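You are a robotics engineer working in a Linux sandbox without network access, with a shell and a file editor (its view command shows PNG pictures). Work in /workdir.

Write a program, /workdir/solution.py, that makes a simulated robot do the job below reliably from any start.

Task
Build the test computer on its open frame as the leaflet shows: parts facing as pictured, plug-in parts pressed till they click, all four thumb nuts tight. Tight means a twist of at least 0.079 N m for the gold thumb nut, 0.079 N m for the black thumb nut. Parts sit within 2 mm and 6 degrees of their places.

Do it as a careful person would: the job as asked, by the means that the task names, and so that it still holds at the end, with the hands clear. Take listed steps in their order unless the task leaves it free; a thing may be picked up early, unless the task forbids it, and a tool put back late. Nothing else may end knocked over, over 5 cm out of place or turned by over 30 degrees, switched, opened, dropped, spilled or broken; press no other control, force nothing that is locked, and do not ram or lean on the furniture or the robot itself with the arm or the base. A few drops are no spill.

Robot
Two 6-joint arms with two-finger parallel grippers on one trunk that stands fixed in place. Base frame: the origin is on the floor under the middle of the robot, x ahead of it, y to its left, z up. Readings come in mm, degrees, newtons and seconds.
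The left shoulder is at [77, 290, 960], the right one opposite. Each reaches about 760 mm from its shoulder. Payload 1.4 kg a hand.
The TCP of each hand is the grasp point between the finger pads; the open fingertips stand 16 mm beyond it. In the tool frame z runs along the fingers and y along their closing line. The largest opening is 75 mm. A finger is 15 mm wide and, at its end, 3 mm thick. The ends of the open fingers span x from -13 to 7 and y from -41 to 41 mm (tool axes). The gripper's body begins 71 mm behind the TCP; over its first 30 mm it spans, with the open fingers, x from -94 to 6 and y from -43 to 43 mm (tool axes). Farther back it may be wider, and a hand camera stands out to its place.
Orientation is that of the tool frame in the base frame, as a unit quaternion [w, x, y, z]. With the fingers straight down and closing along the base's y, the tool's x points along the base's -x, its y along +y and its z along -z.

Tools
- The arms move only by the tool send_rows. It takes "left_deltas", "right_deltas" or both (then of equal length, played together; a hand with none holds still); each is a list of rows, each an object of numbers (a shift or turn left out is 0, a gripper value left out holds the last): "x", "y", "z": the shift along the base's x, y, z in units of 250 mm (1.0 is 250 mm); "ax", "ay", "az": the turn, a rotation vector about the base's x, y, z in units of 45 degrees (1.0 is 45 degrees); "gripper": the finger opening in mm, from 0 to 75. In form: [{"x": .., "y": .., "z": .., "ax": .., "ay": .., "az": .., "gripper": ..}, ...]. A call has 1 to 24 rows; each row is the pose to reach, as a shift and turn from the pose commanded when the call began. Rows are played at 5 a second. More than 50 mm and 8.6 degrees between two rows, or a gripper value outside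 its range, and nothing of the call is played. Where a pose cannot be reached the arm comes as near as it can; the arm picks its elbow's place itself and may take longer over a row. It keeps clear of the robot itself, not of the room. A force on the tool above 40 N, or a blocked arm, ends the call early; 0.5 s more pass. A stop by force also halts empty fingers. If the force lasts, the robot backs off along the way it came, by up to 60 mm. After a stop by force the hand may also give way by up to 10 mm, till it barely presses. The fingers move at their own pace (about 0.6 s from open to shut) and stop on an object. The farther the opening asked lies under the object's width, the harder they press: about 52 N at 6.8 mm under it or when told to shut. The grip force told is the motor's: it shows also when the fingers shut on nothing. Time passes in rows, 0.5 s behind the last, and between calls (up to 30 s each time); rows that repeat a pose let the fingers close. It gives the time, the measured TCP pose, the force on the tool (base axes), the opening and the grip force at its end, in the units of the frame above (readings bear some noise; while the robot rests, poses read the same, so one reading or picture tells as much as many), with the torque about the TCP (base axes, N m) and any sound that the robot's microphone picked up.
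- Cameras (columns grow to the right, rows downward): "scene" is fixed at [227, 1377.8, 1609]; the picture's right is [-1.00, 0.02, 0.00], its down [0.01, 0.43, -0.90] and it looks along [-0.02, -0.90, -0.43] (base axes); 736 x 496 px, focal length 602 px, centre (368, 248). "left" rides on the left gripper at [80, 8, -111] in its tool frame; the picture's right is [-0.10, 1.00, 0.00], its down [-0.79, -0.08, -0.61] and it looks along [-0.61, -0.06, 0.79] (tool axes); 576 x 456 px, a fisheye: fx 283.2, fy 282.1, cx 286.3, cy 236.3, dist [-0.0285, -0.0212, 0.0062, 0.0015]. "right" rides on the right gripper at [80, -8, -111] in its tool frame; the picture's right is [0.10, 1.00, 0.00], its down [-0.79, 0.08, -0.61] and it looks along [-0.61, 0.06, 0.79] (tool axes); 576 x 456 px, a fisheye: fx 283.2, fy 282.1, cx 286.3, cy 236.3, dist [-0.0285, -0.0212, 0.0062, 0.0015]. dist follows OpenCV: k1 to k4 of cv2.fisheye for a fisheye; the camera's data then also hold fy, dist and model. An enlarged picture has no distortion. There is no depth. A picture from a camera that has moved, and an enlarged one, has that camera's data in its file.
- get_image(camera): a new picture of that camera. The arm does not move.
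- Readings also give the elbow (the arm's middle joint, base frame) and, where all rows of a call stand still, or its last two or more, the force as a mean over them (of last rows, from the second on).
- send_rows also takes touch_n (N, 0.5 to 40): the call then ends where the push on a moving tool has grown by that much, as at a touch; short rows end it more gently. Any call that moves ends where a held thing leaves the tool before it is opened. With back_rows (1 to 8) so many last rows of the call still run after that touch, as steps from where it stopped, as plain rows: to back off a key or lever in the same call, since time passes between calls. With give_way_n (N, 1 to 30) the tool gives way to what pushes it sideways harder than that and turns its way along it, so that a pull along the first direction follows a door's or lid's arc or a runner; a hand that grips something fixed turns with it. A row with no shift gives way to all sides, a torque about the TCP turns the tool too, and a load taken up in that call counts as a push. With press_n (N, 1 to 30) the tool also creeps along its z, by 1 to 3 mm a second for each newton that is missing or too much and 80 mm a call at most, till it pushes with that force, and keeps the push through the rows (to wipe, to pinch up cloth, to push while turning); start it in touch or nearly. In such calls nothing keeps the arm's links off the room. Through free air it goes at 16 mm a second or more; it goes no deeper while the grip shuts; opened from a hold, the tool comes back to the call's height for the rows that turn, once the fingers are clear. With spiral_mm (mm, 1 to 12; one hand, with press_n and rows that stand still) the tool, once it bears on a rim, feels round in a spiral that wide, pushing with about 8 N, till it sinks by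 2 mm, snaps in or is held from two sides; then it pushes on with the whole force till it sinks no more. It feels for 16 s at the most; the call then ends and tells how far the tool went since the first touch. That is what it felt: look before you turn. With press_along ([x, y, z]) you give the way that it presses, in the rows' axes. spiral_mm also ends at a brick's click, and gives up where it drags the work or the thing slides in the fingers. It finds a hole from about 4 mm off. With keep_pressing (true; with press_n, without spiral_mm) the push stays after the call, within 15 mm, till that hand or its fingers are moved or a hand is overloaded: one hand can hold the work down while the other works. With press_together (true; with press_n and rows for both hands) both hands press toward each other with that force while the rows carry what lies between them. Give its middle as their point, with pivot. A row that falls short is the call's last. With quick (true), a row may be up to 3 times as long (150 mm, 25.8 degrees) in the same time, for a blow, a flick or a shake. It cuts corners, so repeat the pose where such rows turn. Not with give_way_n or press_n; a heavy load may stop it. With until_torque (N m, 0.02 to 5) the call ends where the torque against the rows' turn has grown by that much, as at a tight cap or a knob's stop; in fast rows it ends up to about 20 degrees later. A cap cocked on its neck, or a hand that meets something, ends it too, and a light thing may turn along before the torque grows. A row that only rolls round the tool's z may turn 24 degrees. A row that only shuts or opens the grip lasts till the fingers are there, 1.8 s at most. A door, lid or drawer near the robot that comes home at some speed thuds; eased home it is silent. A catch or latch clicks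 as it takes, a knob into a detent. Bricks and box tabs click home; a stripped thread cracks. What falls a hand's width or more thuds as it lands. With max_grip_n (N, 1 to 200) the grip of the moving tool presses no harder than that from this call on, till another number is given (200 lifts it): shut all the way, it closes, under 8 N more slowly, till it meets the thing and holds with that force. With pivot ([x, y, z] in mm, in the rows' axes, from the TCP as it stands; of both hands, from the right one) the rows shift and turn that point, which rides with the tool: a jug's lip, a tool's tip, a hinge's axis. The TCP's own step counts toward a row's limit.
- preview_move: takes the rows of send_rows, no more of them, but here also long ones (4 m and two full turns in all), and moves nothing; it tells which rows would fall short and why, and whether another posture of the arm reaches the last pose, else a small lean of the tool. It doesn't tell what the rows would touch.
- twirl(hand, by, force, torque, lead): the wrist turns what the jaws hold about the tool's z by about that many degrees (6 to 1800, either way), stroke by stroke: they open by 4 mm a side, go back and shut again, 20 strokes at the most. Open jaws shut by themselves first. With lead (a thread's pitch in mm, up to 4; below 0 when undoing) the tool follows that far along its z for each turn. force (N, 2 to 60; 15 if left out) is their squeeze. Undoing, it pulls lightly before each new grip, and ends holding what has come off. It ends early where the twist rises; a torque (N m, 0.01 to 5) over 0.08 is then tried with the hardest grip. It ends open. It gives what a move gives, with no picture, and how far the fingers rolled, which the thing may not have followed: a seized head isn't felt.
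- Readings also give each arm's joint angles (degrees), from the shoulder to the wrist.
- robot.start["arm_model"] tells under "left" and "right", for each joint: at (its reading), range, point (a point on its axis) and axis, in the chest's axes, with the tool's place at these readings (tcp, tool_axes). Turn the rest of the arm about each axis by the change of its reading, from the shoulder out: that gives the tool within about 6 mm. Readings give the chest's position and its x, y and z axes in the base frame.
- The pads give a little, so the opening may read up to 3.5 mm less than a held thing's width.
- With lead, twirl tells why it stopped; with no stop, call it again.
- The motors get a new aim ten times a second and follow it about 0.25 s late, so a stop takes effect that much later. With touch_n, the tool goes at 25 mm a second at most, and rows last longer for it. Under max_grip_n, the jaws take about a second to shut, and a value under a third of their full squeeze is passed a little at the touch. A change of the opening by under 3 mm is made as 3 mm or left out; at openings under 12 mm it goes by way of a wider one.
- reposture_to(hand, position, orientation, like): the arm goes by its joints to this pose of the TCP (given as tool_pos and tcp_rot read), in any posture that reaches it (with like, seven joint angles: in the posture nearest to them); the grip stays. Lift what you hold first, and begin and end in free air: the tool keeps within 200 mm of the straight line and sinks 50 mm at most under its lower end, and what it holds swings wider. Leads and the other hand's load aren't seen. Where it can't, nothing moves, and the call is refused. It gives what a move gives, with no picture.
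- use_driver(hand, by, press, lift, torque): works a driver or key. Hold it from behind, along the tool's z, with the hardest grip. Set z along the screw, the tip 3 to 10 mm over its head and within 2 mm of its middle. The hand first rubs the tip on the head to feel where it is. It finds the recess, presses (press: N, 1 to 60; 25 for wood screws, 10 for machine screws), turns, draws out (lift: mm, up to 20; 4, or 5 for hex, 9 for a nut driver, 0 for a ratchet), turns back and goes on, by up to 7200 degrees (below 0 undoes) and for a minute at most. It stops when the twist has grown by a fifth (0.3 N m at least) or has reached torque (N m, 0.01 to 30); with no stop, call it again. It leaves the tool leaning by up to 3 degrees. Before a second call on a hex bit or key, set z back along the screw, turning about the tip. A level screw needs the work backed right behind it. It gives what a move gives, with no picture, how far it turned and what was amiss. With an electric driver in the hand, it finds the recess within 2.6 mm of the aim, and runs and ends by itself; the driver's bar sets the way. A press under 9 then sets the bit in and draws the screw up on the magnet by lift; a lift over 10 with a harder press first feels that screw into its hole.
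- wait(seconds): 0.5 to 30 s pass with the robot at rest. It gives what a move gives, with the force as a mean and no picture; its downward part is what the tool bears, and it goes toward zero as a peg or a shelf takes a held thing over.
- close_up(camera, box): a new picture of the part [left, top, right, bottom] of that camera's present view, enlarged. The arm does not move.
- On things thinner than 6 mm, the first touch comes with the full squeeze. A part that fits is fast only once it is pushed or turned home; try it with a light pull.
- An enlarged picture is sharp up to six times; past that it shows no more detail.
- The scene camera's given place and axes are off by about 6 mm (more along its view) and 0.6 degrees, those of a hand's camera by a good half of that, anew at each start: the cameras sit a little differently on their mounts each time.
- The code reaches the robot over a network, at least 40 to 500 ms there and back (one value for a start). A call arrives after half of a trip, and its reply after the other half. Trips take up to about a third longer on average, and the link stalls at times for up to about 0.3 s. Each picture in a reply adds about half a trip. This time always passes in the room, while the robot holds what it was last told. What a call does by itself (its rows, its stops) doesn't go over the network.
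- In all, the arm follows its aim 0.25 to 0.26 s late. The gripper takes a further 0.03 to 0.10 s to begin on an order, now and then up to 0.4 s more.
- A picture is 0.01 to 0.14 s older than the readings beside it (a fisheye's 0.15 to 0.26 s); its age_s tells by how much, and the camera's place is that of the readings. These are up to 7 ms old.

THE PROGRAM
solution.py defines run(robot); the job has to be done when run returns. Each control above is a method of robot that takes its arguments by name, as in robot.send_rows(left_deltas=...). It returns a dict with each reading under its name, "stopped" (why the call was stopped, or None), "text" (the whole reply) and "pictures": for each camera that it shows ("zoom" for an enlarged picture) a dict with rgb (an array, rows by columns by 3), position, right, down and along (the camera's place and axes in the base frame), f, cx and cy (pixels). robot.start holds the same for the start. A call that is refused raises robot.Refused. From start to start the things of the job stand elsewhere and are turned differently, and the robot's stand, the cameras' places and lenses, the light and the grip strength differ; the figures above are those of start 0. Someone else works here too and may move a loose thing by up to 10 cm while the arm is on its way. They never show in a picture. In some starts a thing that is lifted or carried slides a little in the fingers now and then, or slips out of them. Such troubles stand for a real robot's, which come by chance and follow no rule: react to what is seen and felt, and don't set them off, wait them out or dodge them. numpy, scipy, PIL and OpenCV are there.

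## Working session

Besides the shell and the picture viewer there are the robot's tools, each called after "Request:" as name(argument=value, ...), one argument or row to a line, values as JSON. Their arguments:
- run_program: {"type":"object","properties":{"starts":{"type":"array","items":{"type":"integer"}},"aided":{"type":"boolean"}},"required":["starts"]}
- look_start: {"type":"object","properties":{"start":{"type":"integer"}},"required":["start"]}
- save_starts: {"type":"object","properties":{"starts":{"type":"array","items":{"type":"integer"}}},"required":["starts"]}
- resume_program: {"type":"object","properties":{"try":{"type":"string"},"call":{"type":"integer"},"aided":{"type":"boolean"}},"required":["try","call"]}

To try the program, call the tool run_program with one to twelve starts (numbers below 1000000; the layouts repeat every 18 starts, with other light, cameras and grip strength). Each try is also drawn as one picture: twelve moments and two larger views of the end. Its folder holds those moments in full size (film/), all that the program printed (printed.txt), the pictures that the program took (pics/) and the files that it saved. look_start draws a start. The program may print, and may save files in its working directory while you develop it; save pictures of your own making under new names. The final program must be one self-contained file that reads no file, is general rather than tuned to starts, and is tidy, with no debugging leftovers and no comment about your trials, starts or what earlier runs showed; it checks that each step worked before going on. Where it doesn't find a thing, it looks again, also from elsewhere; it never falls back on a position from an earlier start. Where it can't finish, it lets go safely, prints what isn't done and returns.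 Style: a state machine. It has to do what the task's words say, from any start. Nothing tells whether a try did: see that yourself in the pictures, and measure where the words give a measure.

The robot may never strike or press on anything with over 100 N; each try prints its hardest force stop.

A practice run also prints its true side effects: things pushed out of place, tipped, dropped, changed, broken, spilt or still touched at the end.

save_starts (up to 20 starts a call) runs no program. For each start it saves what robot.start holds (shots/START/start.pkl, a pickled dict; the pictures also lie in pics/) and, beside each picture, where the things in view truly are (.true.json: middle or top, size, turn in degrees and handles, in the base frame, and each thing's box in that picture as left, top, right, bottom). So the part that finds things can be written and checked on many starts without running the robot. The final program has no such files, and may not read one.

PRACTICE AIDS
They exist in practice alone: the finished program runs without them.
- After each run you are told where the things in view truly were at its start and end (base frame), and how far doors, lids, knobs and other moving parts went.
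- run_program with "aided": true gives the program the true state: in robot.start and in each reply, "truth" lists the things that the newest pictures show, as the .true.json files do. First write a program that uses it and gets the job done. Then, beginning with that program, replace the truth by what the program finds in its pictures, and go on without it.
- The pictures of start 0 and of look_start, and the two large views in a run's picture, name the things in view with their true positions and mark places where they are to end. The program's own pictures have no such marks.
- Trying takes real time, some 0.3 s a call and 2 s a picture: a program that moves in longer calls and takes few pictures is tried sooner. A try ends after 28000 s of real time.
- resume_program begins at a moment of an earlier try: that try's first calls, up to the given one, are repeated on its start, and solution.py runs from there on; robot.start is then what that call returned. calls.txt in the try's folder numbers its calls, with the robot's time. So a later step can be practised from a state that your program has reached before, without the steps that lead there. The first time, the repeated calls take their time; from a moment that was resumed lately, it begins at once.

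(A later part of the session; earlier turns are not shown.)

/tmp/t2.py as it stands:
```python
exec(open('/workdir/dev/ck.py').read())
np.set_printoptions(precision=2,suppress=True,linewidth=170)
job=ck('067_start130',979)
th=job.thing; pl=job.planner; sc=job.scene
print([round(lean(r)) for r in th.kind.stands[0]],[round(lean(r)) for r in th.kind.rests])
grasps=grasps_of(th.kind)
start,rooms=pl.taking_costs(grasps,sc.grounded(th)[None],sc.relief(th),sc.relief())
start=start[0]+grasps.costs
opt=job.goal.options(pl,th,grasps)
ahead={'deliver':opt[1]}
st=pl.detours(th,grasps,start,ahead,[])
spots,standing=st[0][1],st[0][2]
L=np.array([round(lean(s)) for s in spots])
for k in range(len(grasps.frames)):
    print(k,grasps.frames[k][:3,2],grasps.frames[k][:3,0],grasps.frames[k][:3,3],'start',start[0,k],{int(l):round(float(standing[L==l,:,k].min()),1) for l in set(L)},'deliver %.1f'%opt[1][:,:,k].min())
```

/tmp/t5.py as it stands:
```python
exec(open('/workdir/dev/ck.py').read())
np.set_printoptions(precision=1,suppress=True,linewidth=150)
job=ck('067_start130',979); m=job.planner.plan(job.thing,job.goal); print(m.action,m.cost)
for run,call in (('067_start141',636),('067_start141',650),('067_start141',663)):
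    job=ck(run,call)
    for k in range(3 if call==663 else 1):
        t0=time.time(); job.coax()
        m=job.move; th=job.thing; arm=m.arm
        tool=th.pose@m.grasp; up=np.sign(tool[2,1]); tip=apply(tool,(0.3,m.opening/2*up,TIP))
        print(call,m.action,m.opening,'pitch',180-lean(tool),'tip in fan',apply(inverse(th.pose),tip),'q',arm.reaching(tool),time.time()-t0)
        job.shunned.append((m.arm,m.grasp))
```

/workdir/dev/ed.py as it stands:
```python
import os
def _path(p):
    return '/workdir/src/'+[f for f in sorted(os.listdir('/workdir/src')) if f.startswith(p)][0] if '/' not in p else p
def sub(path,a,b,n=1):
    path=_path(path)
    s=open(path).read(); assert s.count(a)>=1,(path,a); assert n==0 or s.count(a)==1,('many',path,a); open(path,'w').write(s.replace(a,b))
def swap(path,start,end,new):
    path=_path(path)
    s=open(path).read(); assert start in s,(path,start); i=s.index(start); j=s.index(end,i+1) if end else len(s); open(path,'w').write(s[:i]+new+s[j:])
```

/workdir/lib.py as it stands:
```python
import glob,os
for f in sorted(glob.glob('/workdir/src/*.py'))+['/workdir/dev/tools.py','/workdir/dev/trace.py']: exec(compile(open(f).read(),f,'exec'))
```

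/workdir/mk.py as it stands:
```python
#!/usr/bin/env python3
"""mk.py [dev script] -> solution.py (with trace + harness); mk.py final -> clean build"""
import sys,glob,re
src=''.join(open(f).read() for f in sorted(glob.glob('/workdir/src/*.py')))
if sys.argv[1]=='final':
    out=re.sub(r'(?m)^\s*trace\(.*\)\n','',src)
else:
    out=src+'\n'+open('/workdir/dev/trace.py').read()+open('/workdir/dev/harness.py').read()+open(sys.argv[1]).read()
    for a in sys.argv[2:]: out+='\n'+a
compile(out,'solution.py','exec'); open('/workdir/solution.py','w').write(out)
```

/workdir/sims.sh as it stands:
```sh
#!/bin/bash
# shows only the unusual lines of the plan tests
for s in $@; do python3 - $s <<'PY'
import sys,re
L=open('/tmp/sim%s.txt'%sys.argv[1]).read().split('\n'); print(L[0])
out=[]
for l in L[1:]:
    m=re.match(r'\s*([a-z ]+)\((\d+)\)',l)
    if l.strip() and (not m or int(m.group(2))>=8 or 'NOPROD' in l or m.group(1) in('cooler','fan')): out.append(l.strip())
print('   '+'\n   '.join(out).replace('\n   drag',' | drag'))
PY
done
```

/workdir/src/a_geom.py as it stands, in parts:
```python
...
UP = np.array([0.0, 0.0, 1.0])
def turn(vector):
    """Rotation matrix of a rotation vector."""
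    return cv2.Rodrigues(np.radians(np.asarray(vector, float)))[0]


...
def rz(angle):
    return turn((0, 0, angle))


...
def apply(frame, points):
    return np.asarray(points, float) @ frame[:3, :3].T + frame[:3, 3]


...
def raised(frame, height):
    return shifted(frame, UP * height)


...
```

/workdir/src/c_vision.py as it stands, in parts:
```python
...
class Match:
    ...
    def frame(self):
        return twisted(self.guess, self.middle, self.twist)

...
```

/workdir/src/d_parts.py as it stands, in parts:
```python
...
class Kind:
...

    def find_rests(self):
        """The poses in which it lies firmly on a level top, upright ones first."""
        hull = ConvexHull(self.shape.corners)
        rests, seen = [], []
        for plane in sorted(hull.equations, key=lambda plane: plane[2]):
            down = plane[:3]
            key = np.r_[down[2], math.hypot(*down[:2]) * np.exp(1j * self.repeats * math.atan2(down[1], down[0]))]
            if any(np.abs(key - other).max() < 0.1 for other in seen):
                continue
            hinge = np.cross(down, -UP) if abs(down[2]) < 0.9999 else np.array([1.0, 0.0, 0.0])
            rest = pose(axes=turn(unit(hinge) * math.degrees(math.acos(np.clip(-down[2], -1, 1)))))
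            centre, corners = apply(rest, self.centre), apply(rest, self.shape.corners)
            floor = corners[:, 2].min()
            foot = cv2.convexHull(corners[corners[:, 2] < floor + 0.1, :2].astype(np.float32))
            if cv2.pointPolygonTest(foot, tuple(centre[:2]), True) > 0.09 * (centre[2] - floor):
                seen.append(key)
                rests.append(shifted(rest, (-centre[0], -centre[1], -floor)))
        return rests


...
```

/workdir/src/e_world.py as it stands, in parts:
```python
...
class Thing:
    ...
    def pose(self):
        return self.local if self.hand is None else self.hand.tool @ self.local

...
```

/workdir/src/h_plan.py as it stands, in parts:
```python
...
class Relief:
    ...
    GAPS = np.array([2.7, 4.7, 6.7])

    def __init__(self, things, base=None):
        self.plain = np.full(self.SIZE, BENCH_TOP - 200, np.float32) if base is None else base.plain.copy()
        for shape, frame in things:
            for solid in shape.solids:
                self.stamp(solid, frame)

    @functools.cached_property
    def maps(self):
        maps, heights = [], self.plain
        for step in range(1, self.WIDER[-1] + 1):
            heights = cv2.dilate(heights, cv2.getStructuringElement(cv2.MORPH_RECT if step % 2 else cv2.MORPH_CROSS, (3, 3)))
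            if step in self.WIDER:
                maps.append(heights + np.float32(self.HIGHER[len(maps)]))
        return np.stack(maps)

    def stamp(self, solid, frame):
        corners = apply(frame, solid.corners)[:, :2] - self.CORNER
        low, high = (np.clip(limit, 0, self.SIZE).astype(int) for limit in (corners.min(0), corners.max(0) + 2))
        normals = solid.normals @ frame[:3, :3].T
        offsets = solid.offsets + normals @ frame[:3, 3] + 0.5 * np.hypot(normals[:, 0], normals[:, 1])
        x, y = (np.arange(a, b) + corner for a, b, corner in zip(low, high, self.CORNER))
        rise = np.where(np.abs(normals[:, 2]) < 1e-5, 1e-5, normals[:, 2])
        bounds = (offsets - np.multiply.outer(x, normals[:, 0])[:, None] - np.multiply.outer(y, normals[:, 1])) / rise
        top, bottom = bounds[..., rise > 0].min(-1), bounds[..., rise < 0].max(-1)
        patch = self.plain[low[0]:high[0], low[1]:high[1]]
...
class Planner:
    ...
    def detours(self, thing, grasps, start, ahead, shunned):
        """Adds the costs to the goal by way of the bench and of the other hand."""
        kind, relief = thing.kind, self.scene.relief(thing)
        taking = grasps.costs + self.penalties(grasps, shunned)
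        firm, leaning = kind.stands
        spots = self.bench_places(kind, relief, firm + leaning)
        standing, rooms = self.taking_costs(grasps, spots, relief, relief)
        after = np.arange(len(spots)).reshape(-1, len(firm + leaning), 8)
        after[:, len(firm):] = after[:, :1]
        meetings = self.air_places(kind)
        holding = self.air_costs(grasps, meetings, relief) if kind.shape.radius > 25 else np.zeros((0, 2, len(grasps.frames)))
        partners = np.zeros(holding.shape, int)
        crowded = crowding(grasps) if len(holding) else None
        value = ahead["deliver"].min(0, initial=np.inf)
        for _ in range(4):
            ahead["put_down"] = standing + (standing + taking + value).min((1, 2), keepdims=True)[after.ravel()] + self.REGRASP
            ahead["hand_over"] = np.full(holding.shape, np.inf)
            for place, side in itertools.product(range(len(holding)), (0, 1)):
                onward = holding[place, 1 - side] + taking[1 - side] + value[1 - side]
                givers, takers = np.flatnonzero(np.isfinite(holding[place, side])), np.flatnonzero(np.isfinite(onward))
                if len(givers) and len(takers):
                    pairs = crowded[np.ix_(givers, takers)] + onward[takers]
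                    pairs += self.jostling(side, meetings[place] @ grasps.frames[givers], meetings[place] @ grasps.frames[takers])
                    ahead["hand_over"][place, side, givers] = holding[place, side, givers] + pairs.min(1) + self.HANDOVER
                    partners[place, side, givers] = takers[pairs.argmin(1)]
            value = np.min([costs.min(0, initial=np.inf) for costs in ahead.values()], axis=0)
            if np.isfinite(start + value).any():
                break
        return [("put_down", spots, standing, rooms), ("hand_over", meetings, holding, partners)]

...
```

```bash
cd /workdir; export OMP_NUM_THREADS=1; time python3 /tmp/t2.py 2>&1 | tail -80; grep -n "stands" src/*.py; grep -n "def put_down" -A45 src/i_skills.py src/j_job.py
```

```text
96 [-0.5   0.   -0.87] [-0.87  0.    0.5 ] [10.48  0.   27.11] start inf {0: 1.1, 90: inf, 180: inf, 21: 0.4} deliver 8.5
97 [-0.5   0.   -0.87] [ 0.87  0.   -0.5 ] [10.48  0.   27.11] start inf {0: 1.0, 90: inf, 180: inf, 21: 0.4} deliver 4.9
98 [-0.5   0.   -0.87] [-0.87  0.    0.5 ] [ 7.02  0.   21.11] start inf {0: 1.1, 90: inf, 180: inf, 21: 0.4} deliver inf
99 [-0.5   0.   -0.87] [ 0.87  0.   -0.5 ] [ 7.02  0.   21.11] start inf {0: 1.0, 90: inf, 180: inf, 21: 0.4} deliver inf
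100 [-0.71  0.   -0.71] [-0.71  0.    0.71] [10.77  0.   19.72] start inf {0: inf, 90: 2.1, 180: inf, 21: 0.8} deliver inf
101 [-0.71  0.   -0.71] [ 0.71  0.   -0.71] [10.77  0.   19.72] start inf {0: 2.0, 90: inf, 180: inf, 21: 0.8} deliver inf
102 [-0.87  0.   -0.5 ] [-0.5   0.    0.87] [18.01  0.   19.35] start inf {0: inf, 90: 1.0, 180: inf, 21: 1.7} deliver inf
103 [-0.87  0.   -0.5 ] [ 0.5   0.   -0.87] [18.01  0.   19.35] start inf {0: inf, 90: 1.1, 180: inf, 21: 1.6} deliver inf
104 [-0.87  0.   -0.5 ] [-0.5   0.    0.87] [12.01  0.   15.88] start inf {0: inf, 90: 1.0, 180: inf, 21: 2.5} deliver inf
105 [-0.87  0.   -0.5 ] [ 0.5   0.   -0.87] [12.01  0.   15.88] start inf {0: inf, 90: 1.1, 180: inf, 21: 1.6} deliver inf
106 [-0.97  0.   -0.26] [-0.26  0.    0.97] [18.09  0.   13.8 ] start inf {0: inf, 90: 0.5, 180: inf, 21: inf} deliver inf
107 [-0.97  0.   -0.26] [ 0.26  0.   -0.97] [18.09  0.   13.8 ] start inf {0: inf, 90: 0.5, 180: inf, 21: 3.6} deliver inf
108 [-0.97  0.   -0.26] [-0.26  0.    0.97] [12.09  0.   12.19] start inf {0: inf, 90: 0.5, 180: inf, 21: inf} deliver inf
109 [-0.97  0.   -0.26] [ 0.26  0.   -0.97] [12.09  0.   12.19] start inf {0: inf, 90: 0.5, 180: inf, 21: 5.3} deliver inf
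110 [-1.  0. -0.] [-0.  0.  1.] [17.    0.    8.95] start inf {0: inf, 90: 0.3, 180: inf, 21: inf} deliver inf
111 [-1.  0. -0.] [ 0.  0. -1.] [17.    0.    8.95] start inf {0: inf, 90: 0.3, 180: inf, 21: inf} deliver inf
112 [-1.  0. -0.] [-0.  0.  1.] [11.    0.    8.95] start inf {0: inf, 90: 0.3, 180: inf, 21: inf} deliver inf
113 [-1.  0. -0.] [ 0.  0. -1.] [11.    0.    8.95] start inf {0: inf, 90: 0.3, 180: inf, 21: inf} deliver inf
114 [-0.97  0.    0.26] [ 0.26 -0.    0.97] [18.09  0.    4.1 ] start inf {0: inf, 90: 0.5, 180: inf, 21: inf} deliver inf
115 [-0.97  0.    0.26] [-0.26  0.   -0.97] [18.09  0.    4.1 ] start inf {0: inf, 90: 0.5, 180: inf, 21: inf} deliver inf
116 [-0.97  0.    0.26] [ 0.26 -0.    0.97] [12.09  0.    5.71] start inf {0: inf, 90: 0.5, 180: inf, 21: inf} deliver inf
117 [-0.97  0.    0.26] [-0.26  0.   -0.97] [12.09  0.    5.71] start inf {0: inf, 90: 0.5, 180: inf, 21: inf} deliver inf
118 [-0.87  0.    0.5 ] [ 0.5  -0.    0.87] [18.01  0.   -1.45] start inf {0: inf, 90: 1.1, 180: inf, 21: inf} deliver inf
119 [-0.87  0.    0.5 ] [-0.5   0.   -0.87] [18.01  0.   -1.45] start inf {0: inf, 90: 1.0, 180: inf, 21: inf} deliver inf
120 [-0.87  0.    0.5 ] [ 0.5  -0.    0.87] [12.01  0.    2.02] start inf {0: inf, 90: 1.1, 180: inf, 21: inf} deliver inf
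121 [-0.87  0.    0.5 ] [-0.5   0.   -0.87] [12.01  0.    2.02] start inf {0: inf, 90: 1.0, 180: inf, 21: inf} deliver inf
122 [-0.71  0.    0.71] [ 0.71 -0.    0.71] [10.77  0.   -1.82] start inf {0: inf, 90: inf, 180: 2.0, 21: inf} deliver inf
123 [-0.71  0.    0.71] [-0.71  0.   -0.71] [10.77  0.   -1.82] start inf {0: inf, 90: 2.1, 180: inf, 21: inf} deliver inf
124 [-0.5   0.    0.87] [ 0.87 -0.    0.5 ] [10.48  0.   -9.21] start inf {0: inf, 90: inf, 180: 1.0, 21: inf} deliver inf
125 [-0.5   0.    0.87] [-0.87  0.   -0.5 ] [10.48  0.   -9.21] start inf {0: inf, 90: inf, 180: 1.1, 21: inf} deliver inf
126 [-0.5   0.    0.87] [ 0.87 -0.    0.5 ] [ 7.02  0.   -3.21] start inf {0: inf, 90: inf, 180: 1.0, 21: inf} deliver inf
127 [-0.5   0.    0.87] [-0.87  0.   -0.5 ] [ 7.02  0.   -3.21] start inf {0: inf, 90: inf, 180: 1.1, 21: inf} deliver inf
128 [-0.26  0.    0.97] [ 0.97 -0.    0.26] [ 4.89  0.   -9.29] start inf {0: inf, 90: inf, 180: 0.5, 21: inf} deliver inf
129 [-0.26  0.    0.97] [-0.97  0.   -0.26] [ 4.89  0.   -9.29] start inf {0: inf, 90: inf, 180: 0.5, 21: inf} deliver inf
130 [-0.26  0.    0.97] [ 0.97 -0.    0.26] [ 3.28  0.   -3.29] start inf {0: inf, 90: inf, 180: 0.5, 21: inf} deliver inf
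131 [-0.26  0.    0.97] [-0.97  0.   -0.26] [ 3.28  0.   -3.29] start inf {0: inf, 90: inf, 180: 0.5, 21: inf} deliver inf
132 [-0.  0.  1.] [ 1. -0.  0.] [ 0.   0.  -8.2] start inf {0: inf, 90: inf, 180: 0.3, 21: inf} deliver inf
133 [-0.  0.  1.] [-1.  0. -0.] [ 0.   0.  -8.2] start inf {0: inf, 90: inf, 180: 0.3, 21: inf} deliver inf
134 [-0.  0.  1.] [ 1. -0.  0.] [ 0.   0.  -2.2] start inf {0: inf, 90: inf, 180: 0.3, 21: inf} deliver inf
135 [-0.  0.  1.] [-1.  0. -0.] [ 0.   0.  -2.2] start inf {0: inf, 90: inf, 180: 0.3, 21: inf} deliver inf
136 [0.26 0.   0.97] [ 0.97  0.   -0.26] [-4.89  0.   -9.29] start inf {0: inf, 90: inf, 180: 0.5, 21: inf} deliver inf
137 [0.26 0.   0.97] [-0.97  0.    0.26] [-4.89  0.   -9.29] start inf {0: inf, 90: inf, 180: 0.5, 21: inf} deliver inf
138 [0.26 0.   0.97] [ 0.97  0.   -0.26] [-3.28  0.   -3.29] start inf {0: inf, 90: inf, 180: 0.5, 21: inf} deliver inf
139 [0.26 0.   0.97] [-0.97  0.    0.26] [-3.28  0.   -3.29] start inf {0: inf, 90: inf, 180: 0.5, 21: inf} deliver inf
140 [0.5  0.   0.87] [ 0.87  0.   -0.5 ] [-10.48   0.    -9.21] start inf {0: inf, 90: inf, 180: 1.1, 21: inf} deliver inf
141 [0.5  0.   0.87] [-0.87  0.    0.5 ] [-10.48   0.    -9.21] start inf {0: inf, 90: inf, 180: 1.0, 21: inf} deliver inf
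142 [0.5  0.   0.87] [ 0.87  0.   -0.5 ] [-7.02  0.   -3.21] start inf {0: inf, 90: inf, 180: 1.1, 21: inf} deliver inf
143 [0.5  0.   0.87] [-0.87  0.    0.5 ] [-7.02  0.   -3.21] start inf {0: inf, 90: inf, 180: 1.0, 21: inf} deliver inf
144 [0.71 0.   0.71] [ 0.71  0.   -0.71] [-10.77   0.    -1.82] start inf {0: inf, 90: 2.1, 180: inf, 21: inf} deliver inf
145 [0.71 0.   0.71] [-0.71  0.    0.71] [-10.77   0.    -1.82] start inf {0: inf, 90: inf, 180: 2.0, 21: inf} deliver inf
146 [0.87 0.   0.5 ] [ 0.5   0.   -0.87] [-18.01   0.    -1.45] start inf {0: inf, 90: 1.0, 180: inf, 21: inf} deliver inf
147 [0.87 0.   0.5 ] [-0.5   0.    0.87] [-18.01   0.    -1.45] start inf {0: inf, 90: 1.1, 180: inf, 21: inf} deliver inf
148 [0.87 0.   0.5 ] [ 0.5   0.   -0.87] [-12.01   0.     2.02] start inf {0: inf, 90: 1.0, 180: inf, 21: inf} deliver inf
149 [0.87 0.   0.5 ] [-0.5   0.    0.87] [-12.01   0.     2.02] start inf {0: inf, 90: 1.1, 180: inf, 21: inf} deliver inf
150 [0.97 0.   0.26] [ 0.26  0.   -0.97] [-18.09   0.     4.1 ] start inf {0: inf, 90: 0.5, 180: inf, 21: inf} deliver inf
151 [0.97 0.   0.26] [-0.26  0.    0.97] [-18.09   0.     4.1 ] start inf {0: inf, 90: 0.5, 180: inf, 21: inf} deliver inf
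152 [0.97 0.   0.26] [ 0.26  0.   -0.97] [-12.09   0.     5.71] start inf {0: inf, 90: 0.5, 180: inf, 21: inf} deliver inf
153 [0.97 0.   0.26] [-0.26  0.    0.97] [-12.09   0.     5.71] start inf {0: inf, 90: 0.5, 180: inf, 21: inf} deliver inf
154 [1. 0. 0.] [ 0.  0. -1.] [-17.     0.     8.95] start inf {0: inf, 90: 0.3, 180: inf, 21: inf} deliver inf
155 [1. 0. 0.] [-0.  0.  1.] [-17.     0.     8.95] start inf {0: inf, 90: 0.3, 180: inf, 21: inf} deliver inf
156 [1. 0. 0.] [ 0.  0. -1.] [-11.     0.     8.95] start inf {0: inf, 90: 0.3, 180: inf, 21: inf} deliver inf
157 [1. 0. 0.] [-0.  0.  1.] [-11.     0.     8.95] start inf {0: inf, 90: 0.3, 180: inf, 21: inf} deliver inf
158 [ 0.97  0.   -0.26] [-0.26  0.   -0.97] [-18.09   0.    13.8 ] start inf {0: inf, 90: 0.5, 180: inf, 21: 3.6} deliver inf
159 [ 0.97  0.   -0.26] [ 0.26 -0.    0.97] [-18.09   0.    13.8 ] start inf {0: inf, 90: 0.5, 180: inf, 21: inf} deliver inf
160 [ 0.97  0.   -0.26] [-0.26  0.   -0.97] [-12.09   0.    12.19] start inf {0: inf, 90: 0.5, 180: inf, 21: 5.3} deliver inf
161 [ 0.97  0.   -0.26] [ 0.26 -0.    0.97] [-12.09   0.    12.19] start inf {0: inf, 90: 0.5, 180: inf, 21: inf} deliver inf
162 [ 0.87  0.   -0.5 ] [-0.5   0.   -0.87] [-18.01   0.    19.35] start inf {0: inf, 90: 1.1, 180: inf, 21: 1.6} deliver inf
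163 [ 0.87  0.   -0.5 ] [ 0.5  -0.    0.87] [-18.01   0.    19.35] start inf {0: inf, 90: 1.0, 180: inf, 21: 1.7} deliver inf
164 [ 0.87  0.   -0.5 ] [-0.5   0.   -0.87] [-12.01   0.    15.88] start inf {0: inf, 90: 1.1, 180: inf, 21: 1.6} deliver inf
165 [ 0.87  0.   -0.5 ] [ 0.5  -0.    0.87] [-12.01   0.    15.88] start inf {0: inf, 90: 1.0, 180: inf, 21: 2.5} deliver inf
166 [ 0.71  0.   -0.71] [-0.71  0.   -0.71] [-10.77   0.    19.72] start inf {0: 2.0, 90: inf, 180: inf, 21: 0.8} deliver inf
167 [ 0.71  0.   -0.71] [ 0.71 -0.    0.71] [-10.77   0.    19.72] start inf {0: inf, 90: 2.1, 180: inf, 21: 0.8} deliver inf
168 [ 0.5   0.   -0.87] [-0.87  0.   -0.5 ] [-10.48   0.    27.11] start inf {0: 1.0, 90: inf, 180: inf, 21: 0.4} deliver 4.9
169 [ 0.5   0.   -0.87] [ 0.87 -0.    0.5 ] [-10.48   0.    27.11] start inf {0: 1.1, 90: inf, 180: inf, 21: 0.4} deliver 8.5
170 [ 0.5   0.   -0.87] [-0.87  0.   -0.5 ] [-7.02  0.   21.11] start inf {0: 1.0, 90: inf, 180: inf, 21: 0.4} deliver inf
171 [ 0.5   0.   -0.87] [ 0.87 -0.    0.5 ] [-7.02  0.   21.11] start inf {0: 1.1, 90: inf, 180: inf, 21: 0.4} deliver inf
172 [ 0.26  0.   -0.97] [-0.97  0.   -0.26] [-4.89  0.   27.19] start inf {0: 0.5, 90: inf, 180: inf, 21: 0.3} deliver 1.2
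173 [ 0.26  0.   -0.97] [ 0.97 -0.    0.26] [-4.89  0.   27.19] start inf {0: 0.5, 90: inf, 180: inf, 21: 0.3} deliver 2.8
174 [ 0.26  0.   -0.97] [-0.97  0.   -0.26] [-3.28  0.   21.19] start inf {0: 0.5, 90: inf, 180: inf, 21: 0.3} deliver inf
175 [ 0.26  0.   -0.97] [ 0.97 -0.    0.26] [-3.28  0.   21.19] start inf {0: 0.5, 90: inf, 180: inf, 21: 0.3} deliver inf
src/d_parts.py:44:    def stands(self):
src/d_parts.py:47:        stands = [rest @ each for rest in self.rests for each in ([pose()] if abs(rest[2, 2]) > 0.99 else turns) if small or rest[2, 2] > -0.9]
src/d_parts.py:49:        return stands, [raised(frame, -apply(frame, self.shape.corners)[:, 2].min()) for frame in leaning]
src/h_plan.py:390:        firm, leaning = kind.stands
src/h_plan.py:417:        """For pressing on top of a part that stands in a place: the arm, its pose on the part, the opening and the point of touch."""
src/i_skills.py:57:        places = planner.bench_places(thing.kind, relief, thing.kind.stands[0], self.banned)
src/i_skills.py:495:        """Presses a held part straight down where it stands."""
src/i_skills.py:578:        """Takes a new hold of a part that stands high in its socket, and presses it again."""
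src/i_skills.py:606:        """Sets a part that stands in its socket upright under the fingertips, and presses it until it clicks."""
src/j_job.py:37:        """Takes up the next step of the leaflet, once the frame stands within easy reach."""
src/j_job.py:132:        """Finds out which way round the fan stands."""
src/i_skills.py:284:    def put_down(self, move):
src/i_skills.py-285-        arm, thing = move.arm, move.arm.load
src/i_skills.py-286-        self.make_way(arm)
src/i_skills.py-287-        self.go(arm, raised(move.place, 22.0) @ inverse(thing.local))
src/i_skills.py-288-        self.check_hold(arm)
src/i_skills.py-289-        self.scene.look_at(arm, thing, SLIDING, SLIPPED)
src/i_skills.py-290-        arm.approach(raised(move.place, 4.0) @ inverse(thing.local), 10.0 * UP)
src/i_skills.py-291-        arm.slide(raised(move.place, -2.5) @ inverse(thing.local), 2.5)
src/i_skills.py-292-        self.ease(arm)
src/i_skills.py-293-        self.let_go(arm, move.opening)
src/i_skills.py-294-        thing.local = settled(thing.kind, thing.local, apply(move.place, thing.shape.corners)[:, 2].min())
src/i_skills.py-295-        arm.slide(raised(arm.tool @ backed(STAND_OFF), 3.0), 8.0)
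src/i_skills.py-296-
src/i_skills.py-297-    def hand_over(self, move, thing):
src/i_skills.py-298-        giver, taker, scene = thing.hand, move.arm, self.scene
src/i_skills.py-299-        self.make_way(giver)
src/i_skills.py-300-        self.go(giver, move.place @ inverse(thing.local))
src/i_skills.py-301-        self.check_hold(giver)
src/i_skills.py-302-        scene.look_at(giver, thing, SLIDING, SLIPPED)
src/i_skills.py-303-        taker.grip(move.opening)
src/i_skills.py-304-        self.go(taker, thing.pose @ move.grasp @ backed(STAND_OFF))
src/i_skills.py-305-        if not scene.look_at(taker, thing, UNSURE, SLIPPED):
src/i_skills.py-306-            raise Trouble(f"the {taker.side} hand does not see the {thing.name} in the other one")
src/i_skills.py-307-        width = thing.width
src/i_skills.py-308-        self.close_on(taker, thing, move.grasp, move.width)
src/i_skills.py-309-        giver.load = None
src/i_skills.py-310-        taker.slide(taker.tool)
src/i_skills.py-311-        giver.grip(width + 14)
src/i_skills.py-312-        giver.slide(giver.tool @ backed(STAND_OFF), 10.0)
src/i_skills.py-313-        self.park(giver)
src/i_skills.py-314-        self.check_hold(taker)
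src/i_skills.py-315-
src/i_skills.py-316-    def draw(self, move):
src/i_skills.py-317-        """Draws the frame along by one of its studs, taking some of its weight."""
src/i_skills.py-318-        arm, scene, frame = move.arm, self.scene, self.scene.computer
src/i_skills.py-319-        self.make_way(arm)
src/i_skills.py-320-        self.go(arm, raised(frame.pose @ move.grasp, 35.0))
src/i_skills.py-321-        if not scene.look_at(arm, frame, STANDING, NUDGED):
src/i_skills.py-322-            frame.forget()
src/i_skills.py-323-            raise Trouble("the frame is not where it was")
src/i_skills.py-324-        arm.grip(move.opening)
src/i_skills.py-325-        arm.slide(raised(frame.pose @ move.grasp, 12.0))
src/i_skills.py-326-        self.pinch(arm, frame, move.grasp, move.width, 10.0 * UP)
src/i_skills.py-327-        start, tips = arm.tool, (0, 0, TIP - 4)
src/i_skills.py-328-        with contextlib.suppress(Trouble):
src/i_skills.py-329-            arm.haul(arm.line(start, shifted(start, move.shift)), 10.0 * unit(move.shift) + 8.0 * UP, tips)
--
src/j_job.py:183:    def put_down(self):
src/j_job.py-184-        self.skills.put_down(self.move)
src/j_job.py-185-        return "choose"
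src/j_job.py-186-
src/j_job.py-187-    def shed(self):
src/j_job.py-188-        self.skills.shed(next(arm for arm in self.arms if arm.load))
src/j_job.py-189-        return "choose"
src/j_job.py-190-
src/j_job.py-191-    def hand_over(self):
src/j_job.py-192-        self.skills.hand_over(self.move, self.thing)
src/j_job.py-193-        return "choose"
src/j_job.py-194-
src/j_job.py-195-    def deliver(self):
src/j_job.py-196-        if isinstance(self.goal, Aside):
src/j_job.py-197-            return "put_down"
src/j_job.py-198-        self.goal.local, self.hand = inverse(self.scene.computer.pose) @ self.move.place, self.move.arm
src/j_job.py-199-        if self.goal.screwed:
src/j_job.py-200-            self.skills.fasten(self.move, self.goal)
src/j_job.py-201-            return "tighten"
src/j_job.py-202-        self.goal.presses = 0
src/j_job.py-203-        self.skills.fit(self.move, self.goal)
src/j_job.py-204-        return "check"
src/j_job.py-205-
src/j_job.py-206-    def tighten(self):
src/j_job.py-207-        self.hand = self.skills.tighten(self.thing, self.goal)
src/j_job.py-208-        return "check"
src/j_job.py-209-
src/j_job.py-210-    def check(self):
src/j_job.py-211-        """A part is done when it is seen in its place and, if it is to, has clicked or got tight."""
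src/j_job.py-212-        seat = self.goal
src/j_job.py-213-        across, low, high = self.skills.inspect(self.hand, self.thing, seat)
src/j_job.py-214-        if seat.plugged and not seat.fast and seat.holds(across, low, high) and seat.presses < self.PRESSES:
src/j_job.py-215-            weak = seat.forces and seat.hardest < max(seat.forces)
src/j_job.py-216-            if seat.name == "fan" and seat.presses == 2:
src/j_job.py-217-                self.thing.certain = False
src/j_job.py-218-                return "choose"
src/j_job.py-219-            return "refit" if weak and low > 4.0 and seat.presses < 2 else "press"
src/j_job.py-220-        if not seat.fast and (across > 2.0 or high > min(2.0, 0.52 * seat.rim) or low + high > seat.rim):
src/j_job.py-221-            if across == np.inf:
src/j_job.py-222-                self.thing.forget()
src/j_job.py-223-            raise Trouble(f"the {self.thing.name} does not sit right")
src/j_job.py-224-        return "accept"
src/j_job.py-225-
src/j_job.py-226-    def accept(self):
src/j_job.py-227-        self.skills.join(self.thing, self.steps.pop(0))
src/j_job.py-228-        self.troubles, self.searches, self.coaxings, self.shunned, self.set_aside = 0, 0, 0, [], []
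real	0m2.554s
user	0m2.229s
sys	0m0.319s
```

```bash
cd /workdir; export OMP_NUM_THREADS=1; cat > /tmp/e.py <<'E'
exec(open('/workdir/dev/ed.py').read())
swap('d_parts','    @functools.cached_property\n    def stands','    def find_rests','''    @functools.cached_property
    def stands(self):
        """The poses in which it may be left: firm ones and, for a small thing, leaning ones with the firm one that each falls into."""
        turns, small = [pose(axes=rz(angle)) for angle in range(0, 360, 360 // min(self.repeats, 4))], self.shape.radius < 20
        firm = [rest @ each for rest in self.rests for each in ([pose()] if abs(rest[2, 2]) > 0.99 else turns) if small or rest[2, 2] > -0.9]
        hinges = [(0, rz(angle)[:, 0]) for angle in range(0, 360, 90) if small]
        hinges += [(k, np.cross(UP, frame[:3, 2])) for k, frame in enumerate(firm) if small and abs(frame[2, 2]) < 0.1]
        leaning = [pose(axes=turn(21.0 * hinge)) @ firm[k] for k, hinge in hinges]
        return firm, [raised(frame, -apply(frame, self.shape.corners)[:, 2].min()) for frame in leaning], [k for k, _ in hinges]

''')
sub('h_plan','firm, leaning = kind.stands','firm, leaning, falls = kind.stands')
sub('h_plan','after[:, len(firm):] = after[:, :1]','after[:, len(firm):] = after[:, falls]')
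E
python3 /tmp/e.py; time python3 /tmp/t5.py; grep -n "def bench_places" -A28 src/h_plan.py; grep -n "^def settled" -A16 src/*.py
```

```text
pick 35.84573313968295
coax fan drag right -18.84 20.0 [-11.8  -1.9   0. ] [ 791.2 -182.6  751.5]
636 drag 20.0 pitch 55.00000000000004 tip in fan [ 12.5 -34.5  10.4] q [   7.9   79.7   47.9    3.8   72.7 -103.6] 5.507426738739014
coax fan drag right -28.87 20.0 [-19.9 -38.7   0. ] [ 775. -220.  751.]
650 drag 20.0 pitch 45.00000000000006 tip in fan [ 12.5 -34.8  28.4] q [  10.2   79.    41.6   21.1   76.9 -104.7] 5.685107707977295
coax fan drag right -32.3 25.0 [-23.9  -2.6   0. ] [ 756.1 -222.8  751. ]
663 drag 25.0 pitch 45.00000000000006 tip in fan [ 12.6 -29.7  28.2] q [   6.6   72.8   54.5   14.9   74.5 -107.5] 5.849281072616577
coax fan drag right -30.05 25.0 [-23.9  -2.6   0. ] [ 756.1 -222.8  751. ]
663 drag 25.0 pitch 45.00000000000006 tip in fan [ 12.6 -29.2   7.4] q [  8.7  76.5  47.3  16.1  86.3 -94.9] 5.045205354690552
coax fan drag right -27.4 20.0 [-23.9  -2.6   0. ] [ 756.1 -222.8  751. ]
663 drag 20.0 pitch 45.00000000000006 tip in fan [ 12.6 -35.3  -5. ] q [  7.3  77.3  45.4  17.3  85.3 -95.9] 5.0157060623168945
311:    def bench_places(self, kind, relief, rests, banned=None):
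312-        spots = self.free_spots(relief, 0.8 * kind.shape.radius, banned)
313-        return np.array([pose(spot, rz(yaw)) @ rest for spot in spots for rest in rests for yaw in range(0, 360, 45)]).reshape(-1, 4, 4)
314-
315-    def air_places(self, kind):
316-        """Poses for handing a thing over, far enough in from the bench's edge for it to land there if it slips."""
317-        count, x = 400, np.clip(apply(self.scene.bench.pose, (BENCH_X[0] + 105, 0, 0))[0], 370, 470)
318-        random = np.random.default_rng(1)
319-        places = np.tile(np.eye(4), (count, 1, 1))
320-        places[:, :3, :3] = Rotation.random(count, random_state=1).as_matrix()
321-        middles = random.uniform((x, -50, 935), (x + 70, 50, 965), (count, 3))
322-        places[:, :3, 3] = middles - places[:, :3, :3] @ kind.shape.middle
323-        return places
324-
325-    def air_costs(self, grasps, places, relief):
326-        """Cost for each place, arm and grasp of holding a thing in the air with the hand on its own side."""
327-        tools = places[:, None] @ grasps.frames
328-        costs = np.full((len(places), 2, len(grasps.frames)), np.inf)
329-        for k, arm in enumerate(self.arms):
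330-            where = np.nonzero((tools[..., 2, 2] < -0.15) & (arm.chain.mirror * tools[..., 1, 2] < -0.1))
331-            back = tools[where] @ backed(STAND_OFF)
332-            costs[where[0], k, where[1]] = np.where((arm.calibration.leeway(back) > 3) & off_trunk(back),
333-                                                    self.reach_costs(arm, tools[where], relief) + 1.0 + back[:, 2, 2], np.inf)
334-        return costs
335-
336-    def jostling(self, side, own, others):
337-        """For all pairs of poses of one hand and of the other, a cost for the closeness of their cameras and wrist motors."""
338-        bulges = [np.concatenate([placed(tools, arm.calibration.mount[None, :3, 3]),
339-                                  arm.chain.motors(tools, arm.calibration.roughly(tools))[:, :2]], axis=1).reshape(-1, 3)
src/g_sight.py:38:def settled(kind, frame, floor):
src/g_sight.py-39-    """The resting pose into which a thing falls from a pose close to it."""
src/g_sight.py-40-    best = None
src/g_sight.py-41-    for rest, k in itertools.product(kind.rests, range(kind.repeats)):
src/g_sight.py-42-        rest = rest @ pose(axes=rz(360 * k / kind.repeats))
src/g_sight.py-43-        swing = frame[:3, :3] @ rest[:3, :3].T
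src/g_sight.py-44-        if best is None or swing[2, 2] > best[0]:
src/g_sight.py-45-            best = swing[2, 2], pose(axes=rz(heading(swing))) @ rest
src/g_sight.py-46-    lowest = kind.shape.corners[apply(frame, kind.shape.corners)[:, 2].argmin()]
src/g_sight.py-47-    return shifted(best[1], np.r_[(apply(frame, lowest) - apply(best[1], lowest))[:2], floor])
src/g_sight.py-48-
src/g_sight.py-49-
src/g_sight.py-50-class Scene:
src/g_sight.py-51-    """The bench and all that is on it, kept up to date from the hands' pictures."""
src/g_sight.py-52-
src/g_sight.py-53-    def __init__(self, robot):
src/g_sight.py-54-        self.belief, self.ear = Belief(), Ear()
real	0m30.518s
user	0m29.871s
sys	0m0.378s
```

```bash
cd /workdir; export OMP_NUM_THREADS=1; cp /tmp/sim15.txt /tmp/sim15_old.txt; (python3 dev/sim.py 15 > /tmp/sim15.txt 2>&1 &) ; python3 dev/sim.py 8 > /tmp/sim8.txt 2>&1; sleep 3; ./sims.sh 8 15 | cut -c1-400 | tail -20; mkdir -p old/ctx32; cp src/*.py old/ctx32/; ./mk.py dev/go.py "OPT.update(patience=8,cap=4800)"; python3 -c "import ast;ast.parse(open('solution.py').read())"
```

```text
L8 108s frame@[488.  12.]
   drag gold nut [-73.   3.] o0 l55/46
   gold nut(20): pick w14 l45/63 SEAT l45/68 gap7 stroke240 tilt0
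   processor(11): pick w40 l15/96 SEAT l15/46 gap5
   contact frame(9): pick w18 l15/96 SEAT l15/60 gap7
   heat sink(12): pick w20 r30/128 SEAT r30/57 gap7 18N prod l5/64o0=30N
   black nut(22): pick w14 r15/66 down@440,-139 l21 r-6/82
   black nut(8): pick w14 l30/61 SEAT l30/83 gap7 stroke230 tilt10 | drag black nut [-60.  29.] o0 l55/35
   black nut(18): pick w14 l45/53 SEAT l45/74 gap7 stroke160 tilt20
   cooler(26): pick w37 r28/99 over r-56/84 -> w36 l76/133 SEAT l-15/68 gap7 17N prod l20/50o0=21N [choose 10s]
   fan(12): pick w25 r30/54 SEAT r30/60 gap7 20N prod l15/53o0=25N
   button(12): pick w16 l30/120 SEAT l30/68 gap7 19N prod r0/73o0=33N
   card(17): pick w17 r30/90 SEAT r30/46 gap7 15N prod l5/59o0=29N

   
```

```bash
cd /workdir; sleep 5; pgrep -f dev/sim.py; tail -5 /tmp/sim15.txt | cut -c1-200; ./sims.sh 15 | cut -c1-300; python3 -c "print([(s,s%18) for s in range(143,170)])"
```

```text
8587

   
[(143, 17), (144, 0), (145, 1), (146, 2), (147, 3), (148, 4), (149, 5), (150, 6), (151, 7), (152, 8), (153, 9), (154, 10), (155, 11), (156, 12), (157, 13), (158, 14), (159, 15), (160, 16), (161, 17), (162, 0), (163, 1), (164, 2), (165, 3), (166, 4), (167, 5), (168, 6), (169, 7)]
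```

```bash
cd /workdir; for i in $(seq 40); do pgrep -f dev/sim.py >/dev/null || break; sleep 2; done; ./sims.sh 15 | cut -c1-200 | tail -14
```

```text
L15 134s frame@[438.  37.]
   drag black nut [-120.    6.] o0 r30/73
   cooler(21): pick w3 r45/96 [choose 8s] SEAT r45/79 gap3 18N prod l15/63o30=29N | drag fan [-36. -70.] o25 r45/45 | drag fan [-15. -30.] o25 r45/66 | drag fan [-25. -60.] o25 r45/46 | drag fan [-10.
   fan(22): pick w25 r45/138 [choose 9s] over r-58/81 -> w25 l77/119 SEAT l0/60 gap7 32N prod l5/67o0=32N | drag button [-10.  38.] o0 r30/56 | drag button [-5. 40.] o0 r30/60 | drag button [-40.  10.
   button(35): pick w16 r0/48 down@407,-422 l90 r0/103
   button(19): pick w16 r-30/120 down@400,-430 l21 r39/120
   card(22): pick w17 r45/125 SEAT r45/59 gap7 14N prod l0/74o50=33N
```

Request:
run_program(
  starts=[143,145,147,148,150,151,152,153,155,156,157,159],
)

```text
start 143: the program ran to its end; ended at 2415 s after 929 calls; force stops 0; side effects: none; picture: runs/068_start143/film.png
truly, at the start (base frame, mm): open test frame middle [545.0, 35.0, 756.0], turned -90.0 degrees; bare mainboard middle [565.0, 295.0, 776.0], turned -90.0 degrees; desktop processor middle [417.0, 352.0, 758.0], turned -85.0 degrees; contact frame middle [415.0, 260.0, 759.0], turned -90.0 degrees; gold thumb nut middle [352.0, -96.0, 747.0], turned -46.0 degrees; black thumb nut middle [342.0, 243.0, 747.0], turned -69.0 degrees; purple memory module middle [399.0, -210.0, 760.0], turned -90.0 degrees; gold thumb nut middle [408.0, 56.0, 747.0], turned -60.0 degrees; black thumb nut middle [678.0, -26.0, 747.0], turned 149.0 degrees; purple memory module middle [440.0, -210.0, 760.0], turned -90.0 degrees; chipset heat sink middle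 [399.0, 105.0, 749.0], turned 159.0 degrees; start button module middle [399.0, 159.0, 748.0], turned 117.0 degrees; plug-in power module middle [420.0, -327.0, 763.0], turned -90.0 degrees; tower cooler middle [594.0, -145.0, 774.0], turned 24.0 degrees; cooler fan middle [356.0, -21.0, 752.0], turned 92.0 degrees; slim graphics card middle [565.0, -330.0, 783.0], turned -90.0 degrees
truly, at the end (base frame, mm): open test frame middle [452.0, 34.0, 756.0], turned -90.0 degrees; bare mainboard middle [453.0, 53.0, 777.0], turned -90.0 degrees; contact frame middle [468.0, 41.0, 772.0], turned -90.0 degrees; gold thumb nut middle [373.0, -24.0, 770.0], turned 117.0 degrees; black thumb nut middle [469.0, 83.0, 783.0], turned -102.0 degrees; purple memory module middle [390.0, 54.0, 781.0], turned -90.0 degrees; gold thumb nut middle [375.0, 132.0, 770.0], turned -42.0 degrees; black thumb nut middle [468.0, -1.0, 783.0], turned 112.0 degrees; purple memory module middle [409.0, 53.0, 781.0], turned -90.0 degrees; chipset heat sink middle [440.0, 106.0, 774.0], turned -180.0 degrees; start button module middle [389.0, -65.0, 762.0], turned 90.0 degrees; plug-in power module middle [448.0, -22.0, 784.0], turned -90.0 degrees; tower cooler middle [453.0, 41.0, 824.0], turned -90.0 degrees; cooler fan middle [434.0, 41.0, 840.0], turned -91.0 degrees; slim graphics card middle [469.0, 136.0, 804.0], turned -90.0 degrees; test drive middle [486.0, -68.0, 803.0], turned -91.0 degrees
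  0.1 -0. ] @[457.7 132.8 772. ]
hover [-0.88 -0.53] 8.02 8.12 [-0.04  0.17 -1.19  0.96  0.03  0.05]
hover [-0.85 -0.49] 11.33 11.66 [-0.   -0.18  0.32 -0.37  0.11  0.11]
lower [ 1.05 -0.58] [6.86 7.18] [-0.6  1.6  0.3] 
lower [ 0.69 -1.23] [1.29 1.94] [-0.5 -0.9 -0.5] 
bear 6.0 [-0.74 -1.09] [-0.14 -0.06] [-0.5 -0.3  3.6] 
bear 12.0 [-2.81 -1.5 ] [-2.46 -1.85] [ 0.   0.9 10. ] 
bear 15.27 [-4.59 -2.2 ] [-5.17 -3.86] [ 0.3  1.  13.4] 
witness None
249 meas frame         ok  q0.58 s0.52 c0.64 n223 su1.5 tw[-0.2 -0.9 -0.4 -0.2  0.3  0.1] @[441.   36.3 740. ]
250 meas card          ok  q0.67 s0.70 c0.65 n388 su2.9 tw[-0.1 -0.2  0.3 -0.  -0.9 -0.1] @[459.4 133.3 764.8]
251 meas frame         ok  q0.56 s0.60 c0.52 n88 su1.6 tw[ 0.4  0.5  0.4 -0.1 -0.   0. ] @[442.   37.9 740.8]
252 meas card          ok  q0.48 s0.43 c0.53 n587 su0.8 tw[-0.5 -0.1  0.5 -0.1 -0.8 -0. ] @[459.5 133.2 765.2]
in touch [ 0.79 -0.61] [-0.27  2.74]
== checkpoint 909 check card t=2367 real=2817
253 meas frame         ok  q0.54 s0.54 c0.55 n259 su1.1 tw[-0.1 -0.4  0.7 -0.  -0.  -0.1] @[441.6  37.  741.1]
254 meas card          ok  q0.50 s0.54 c0.47 n610 su2.6 tw[-0.7  3.5 -2.7 -6.1 -1.9 -0.2] @[459.1 132.8 765. ]
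255 meas frame         ok  q0.54 s0.60 c0.48 n99 su0.9 tw[0.2 0.4 0.  0.  0.  0. ] @[441.8  38.  740.5]
256 meas card          ok  q0.54 s0.58 c0.50 n611 su2.2 tw[ 0.1  0.1  0.8 -0.   0.  -0.1] @[458.8 133.1 766.1]
inspect [ 0.06 -0.76] 0.5 3.57
== checkpoint 912 press card t=2369 real=2824
257 meas frame         ok  q0.60 s0.66 c0.54 n149 su1.4 tw[ 0.4  0.8  0.4  0.1 -0.1  0.1] @[442.1  38.6 740.8]
258 meas card          ok  q0.55 s0.60 c0.49 n611 su1.5 tw[ 0.2 -0.2 -0.3 -0.1  0.   0.1] @[458.9 132.6 765.6]
press 14.0 -2.2 [-1.55 -2.19 -0.14] [-0.81  0.67  0.22] [-0.6  1.8 13.4] 
press 21.0 -2.89 [-2.35 -2.86 -1.59] [-0.97  0.84  0.22] [-0.1  2.5 19.5] 
press 27.0 -2.8 [-4.03 -2.76 -3.6 ] [-0.88  1.4   0.32] [ 0.9  3.2 25.1] 
   #924 send_rows ['heard: snap'] None []
press 31.0 -3.07 [-4.1  -3.01 -8.73] [-1.04  1.72  0.24] [ 0.4  2.9 28.9] heard: snap
== checkpoint 926 check card t=2406 real=2873
259 meas frame         ok  q0.56 s0.62 c0.51 n142 su2.1 tw[-1.  -1.2  0.8 -0.1  0.  -0.2] @[440.5  36.4 741.2]
260 meas card          ok  q0.55 s0.61 c0.49 n611 su1.7 tw[-0.  -1.   0.2  0.3 -0.3  0.3] @[458.6 132.7 764. ]
inspect [ 0.19 -0.76] 0.18 0.57
== checkpoint 928 accept card t=2408 real=2877
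== checkpoint 928 finish card t=2408 real=2877
END calls 929 t 2414.9 real 2881 cpu 286

start 145: the program ran to its end; ended at 2557 s after 1034 calls; force stops 1, the hardest at 43 N; side effects: none; picture: runs/068_start145/film.png
truly, at the start (base frame, mm): open test frame middle [545.0, 135.0, 756.0], turned -90.0 degrees; bare mainboard middle [565.0, 395.0, 776.0], turned -90.0 degrees; desktop processor middle [418.0, 459.0, 758.0], turned -86.0 degrees; contact frame middle [418.0, 364.0, 759.0], turned -89.0 degrees; gold thumb nut middle [385.0, 123.0, 747.0], turned 5.0 degrees; black thumb nut middle [358.0, 394.0, 747.0], turned 42.0 degrees; purple memory module middle [399.0, -110.0, 760.0], turned -90.0 degrees; gold thumb nut middle [414.0, 247.0, 747.0], turned 67.0 degrees; black thumb nut middle [711.0, 175.0, 747.0], turned -87.0 degrees; purple memory module middle [440.0, -110.0, 760.0], turned -90.0 degrees; chipset heat sink middle [502.0, 280.0, 749.0], turned 0.0 degrees; start button module middle [404.0, 59.0, 748.0], turned 116.0 degrees; plug-in power module middle [420.0, -227.0, 763.0], turned -90.0 degrees; tower cooler middle [635.0, -135.0, 774.0], turned 156.0 degrees; cooler fan middle [502.0, -80.0, 784.0], turned -90.0 degrees; slim graphics card middle [565.0, -230.0, 783.0], turned -90.0 degrees
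truly, at the end (base frame, mm): open test frame middle [445.0, 153.0, 756.0], turned -94.0 degrees; bare mainboard middle [447.0, 173.0, 777.0], turned -94.0 degrees; desktop processor middle [462.0, 160.0, 768.0], turned -93.0 degrees; contact frame middle [462.0, 160.0, 772.0], turned -94.0 degrees; gold thumb nut middle [363.0, 101.0, 771.0], turned 151.0 degrees; black thumb nut middle [465.0, 202.0, 783.0], turned 13.0 degrees; purple memory module middle [403.0, 176.0, 781.0], turned -94.0 degrees; gold thumb nut middle [373.0, 256.0, 770.0], turned -25.0 degrees; purple memory module middle [384.0, 177.0, 781.0], turned -94.0 degrees; chipset heat sink middle [437.0, 227.0, 774.0], turned 86.0 degrees; start button module middle [377.0, 59.0, 762.0], turned -94.0 degrees; plug-in power module middle [438.0, 98.0, 784.0], turned -94.0 degrees; tower cooler middle [446.0, 161.0, 824.0], turned -94.0 degrees; cooler fan middle [428.0, 162.0, 840.0], turned -94.0 degrees; slim graphics card middle [468.0, 255.0, 804.0], turned -94.0 degrees; test drive middle [473.0, 50.0, 803.0], turned -94.0 degrees
r [ 0.09 -0.38] [6.11 6.38] [-8.3  0.2  9.6] 
bear 6.0 [-2.26  1.03] [2.8  3.14] [ 2.6 -0.4 -1.7] 
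bear 12.0 [-4.99  2.37] [-2.13 -0.73] [ 2.4 -0.5  6.3] 
bear 12.87 [-5.43  2.85] [-2.63 -1.23] [ 1.2 -0.5 10.1] 
witness None
281 meas frame         ok  q0.53 s0.49 c0.58 n195 su1.5 tw[-0.2  0.9 -0.9  0.2  0.2  0.1] @[443.3 157.3 739.3]
282 meas card          ok  q0.67 s0.70 c0.65 n243 su1.6 tw[-0.6 -0.   0.2 -0.  -0.3  0. ] @[465.8 251.2 765.2]
283 meas frame         ok  q0.68 s0.66 c0.69 n181 su1.6 tw[ 0.3 -0.2 -0.3 -0.  -0.  -0. ] @[444. 156. 740.]
284 meas card          ok  q0.55 s0.75 c0.41 n253 su0.8 tw[0.4 0.4 0.3 0.2 0.1 0.1] @[466.4 251.6 765.4]
in touch [-0.21  0.72] [1.8  2.32]
== checkpoint 1010 check card t=2501 real=3005
285 meas frame         ok  q0.53 s0.54 c0.52 n213 su1.5 tw[-0.5 -1.   0.5 -0.2  0.1 -0.1] @[443.2 155.  740.8]
286 meas card          ok  q0.64 s0.73 c0.57 n497 su2.2 tw[-1.2  3.7 -1.8 -6.  -1.7 -0. ] @[466.3 250.5 765.4]
287 meas frame         ok  q0.68 s0.65 c0.71 n179 su0.8 tw[ 0.2 -0.1 -0.1 -0.   0.   0. ] @[443.9 156.1 740.2]
288 meas card          ok  q0.61 s0.64 c0.58 n255 su1.3 tw[ 0.2  0.3  0.2  0.1  0.1 -0.1] @[466.5 250.9 765.6]
inspect [ 0.   -0.18] 0.63 3.82
== checkpoint 1013 press card t=2503 real=3012
289 meas frame         ok  q0.57 s0.65 c0.49 n153 su1.1 tw[ 0.9  0.4  0.8  0.1 -0.1  0. ] @[444.9 156.6 741.1]
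290 meas card          ok  q0.54 s0.58 c0.51 n613 su1.7 tw[ 0.2 -0.4 -0.4 -0.1  0.1  0.1] @[466.7 250.2 765.2]
press 14.0 -1.25 [ 1.03 -1.32  0.22] [-0.39 -0.18 -0.18] [ 0.7  0.6 11.3] 
press 21.0 -1.27 [ 0.43 -1.3  -0.88] [-0.55 -0.18 -0.18] [-0.5  2.8 18.2] 
press 27.0 -1.08 [-1.6  -0.98 -2.99] [-0.53  0.3  -0.2 ] [-0.1  4.  25.3] 
press 31.0 -1.29 [-3.48 -1.05 -7.38] [-0.44  0.53 -0.21] [ 0.9  4.1 28.6] 
press 31.54 -1.39 [-3.49 -1.15 -7.68] [-0.44  0.53 -0.21] [ 0.3  4.2 30.5] 
   #1028 send_rows ['heard: snap'] stopped in row 3 (left hand): the force on the tool passed its limit at 43 N (the readings are from after the stop); the commanded pose is now the measured one []
== checkpoint 1031 check card t=2549 real=3069
291 meas frame         ok  q0.59 s0.66 c0.53 n149 su1.3 tw[-0.2 -0.4  0.7 -0.1 -0.  -0.1] @[443.7 155.8 741. ]
292 meas card          ok  q0.55 s0.61 c0.49 n592 su1.6 tw[-0.1 -0.9  0.1  0.2 -0.1  0.3] @[466.5 250.1 763.4]
inspect [ 0.05 -0.77] 0.22 0.33
== checkpoint 1033 accept card t=2550 real=3072
== checkpoint 1033 finish card t=2550 real=3073
END calls 1034 t 2556.9 real 3076 cpu 367

start 147: the program ran to its end; ended at 2627 s after 1079 calls; force stops 0; side effects: none; picture: runs/068_start147/film.png
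truly, at the start (base frame, mm): open test frame middle [595.0, 135.0, 756.0], turned -90.0 degrees; bare mainboard middle [615.0, 395.0, 776.0], turned -90.0 degrees; desktop processor middle [465.0, 455.0, 758.0], turned -90.0 degrees; contact frame middle [482.0, 361.0, 758.0], turned -87.0 degrees; gold thumb nut middle [419.0, 259.0, 747.0], turned -172.0 degrees; black thumb nut middle [475.0, 539.0, 747.0], turned -17.0 degrees; purple memory module middle [449.0, -110.0, 760.0], turned -90.0 degrees; gold thumb nut middle [407.0, 345.0, 747.0], turned 113.0 degrees; black thumb nut middle [456.0, 192.0, 747.0], turned -5.0 degrees; purple memory module middle [490.0, -110.0, 760.0], turned -90.0 degrees; chipset heat sink middle [456.0, 107.0, 749.0], turned -180.0 degrees; start button module middle [748.0, 275.0, 748.0], turned -97.0 degrees; plug-in power module middle [470.0, -227.0, 763.0], turned -90.0 degrees; tower cooler middle [547.0, -327.0, 767.0], turned 19.0 degrees; cooler fan middle [397.0, -178.0, 754.0], turned 84.0 degrees; slim graphics card middle [615.0, -230.0, 783.0], turned -90.0 degrees
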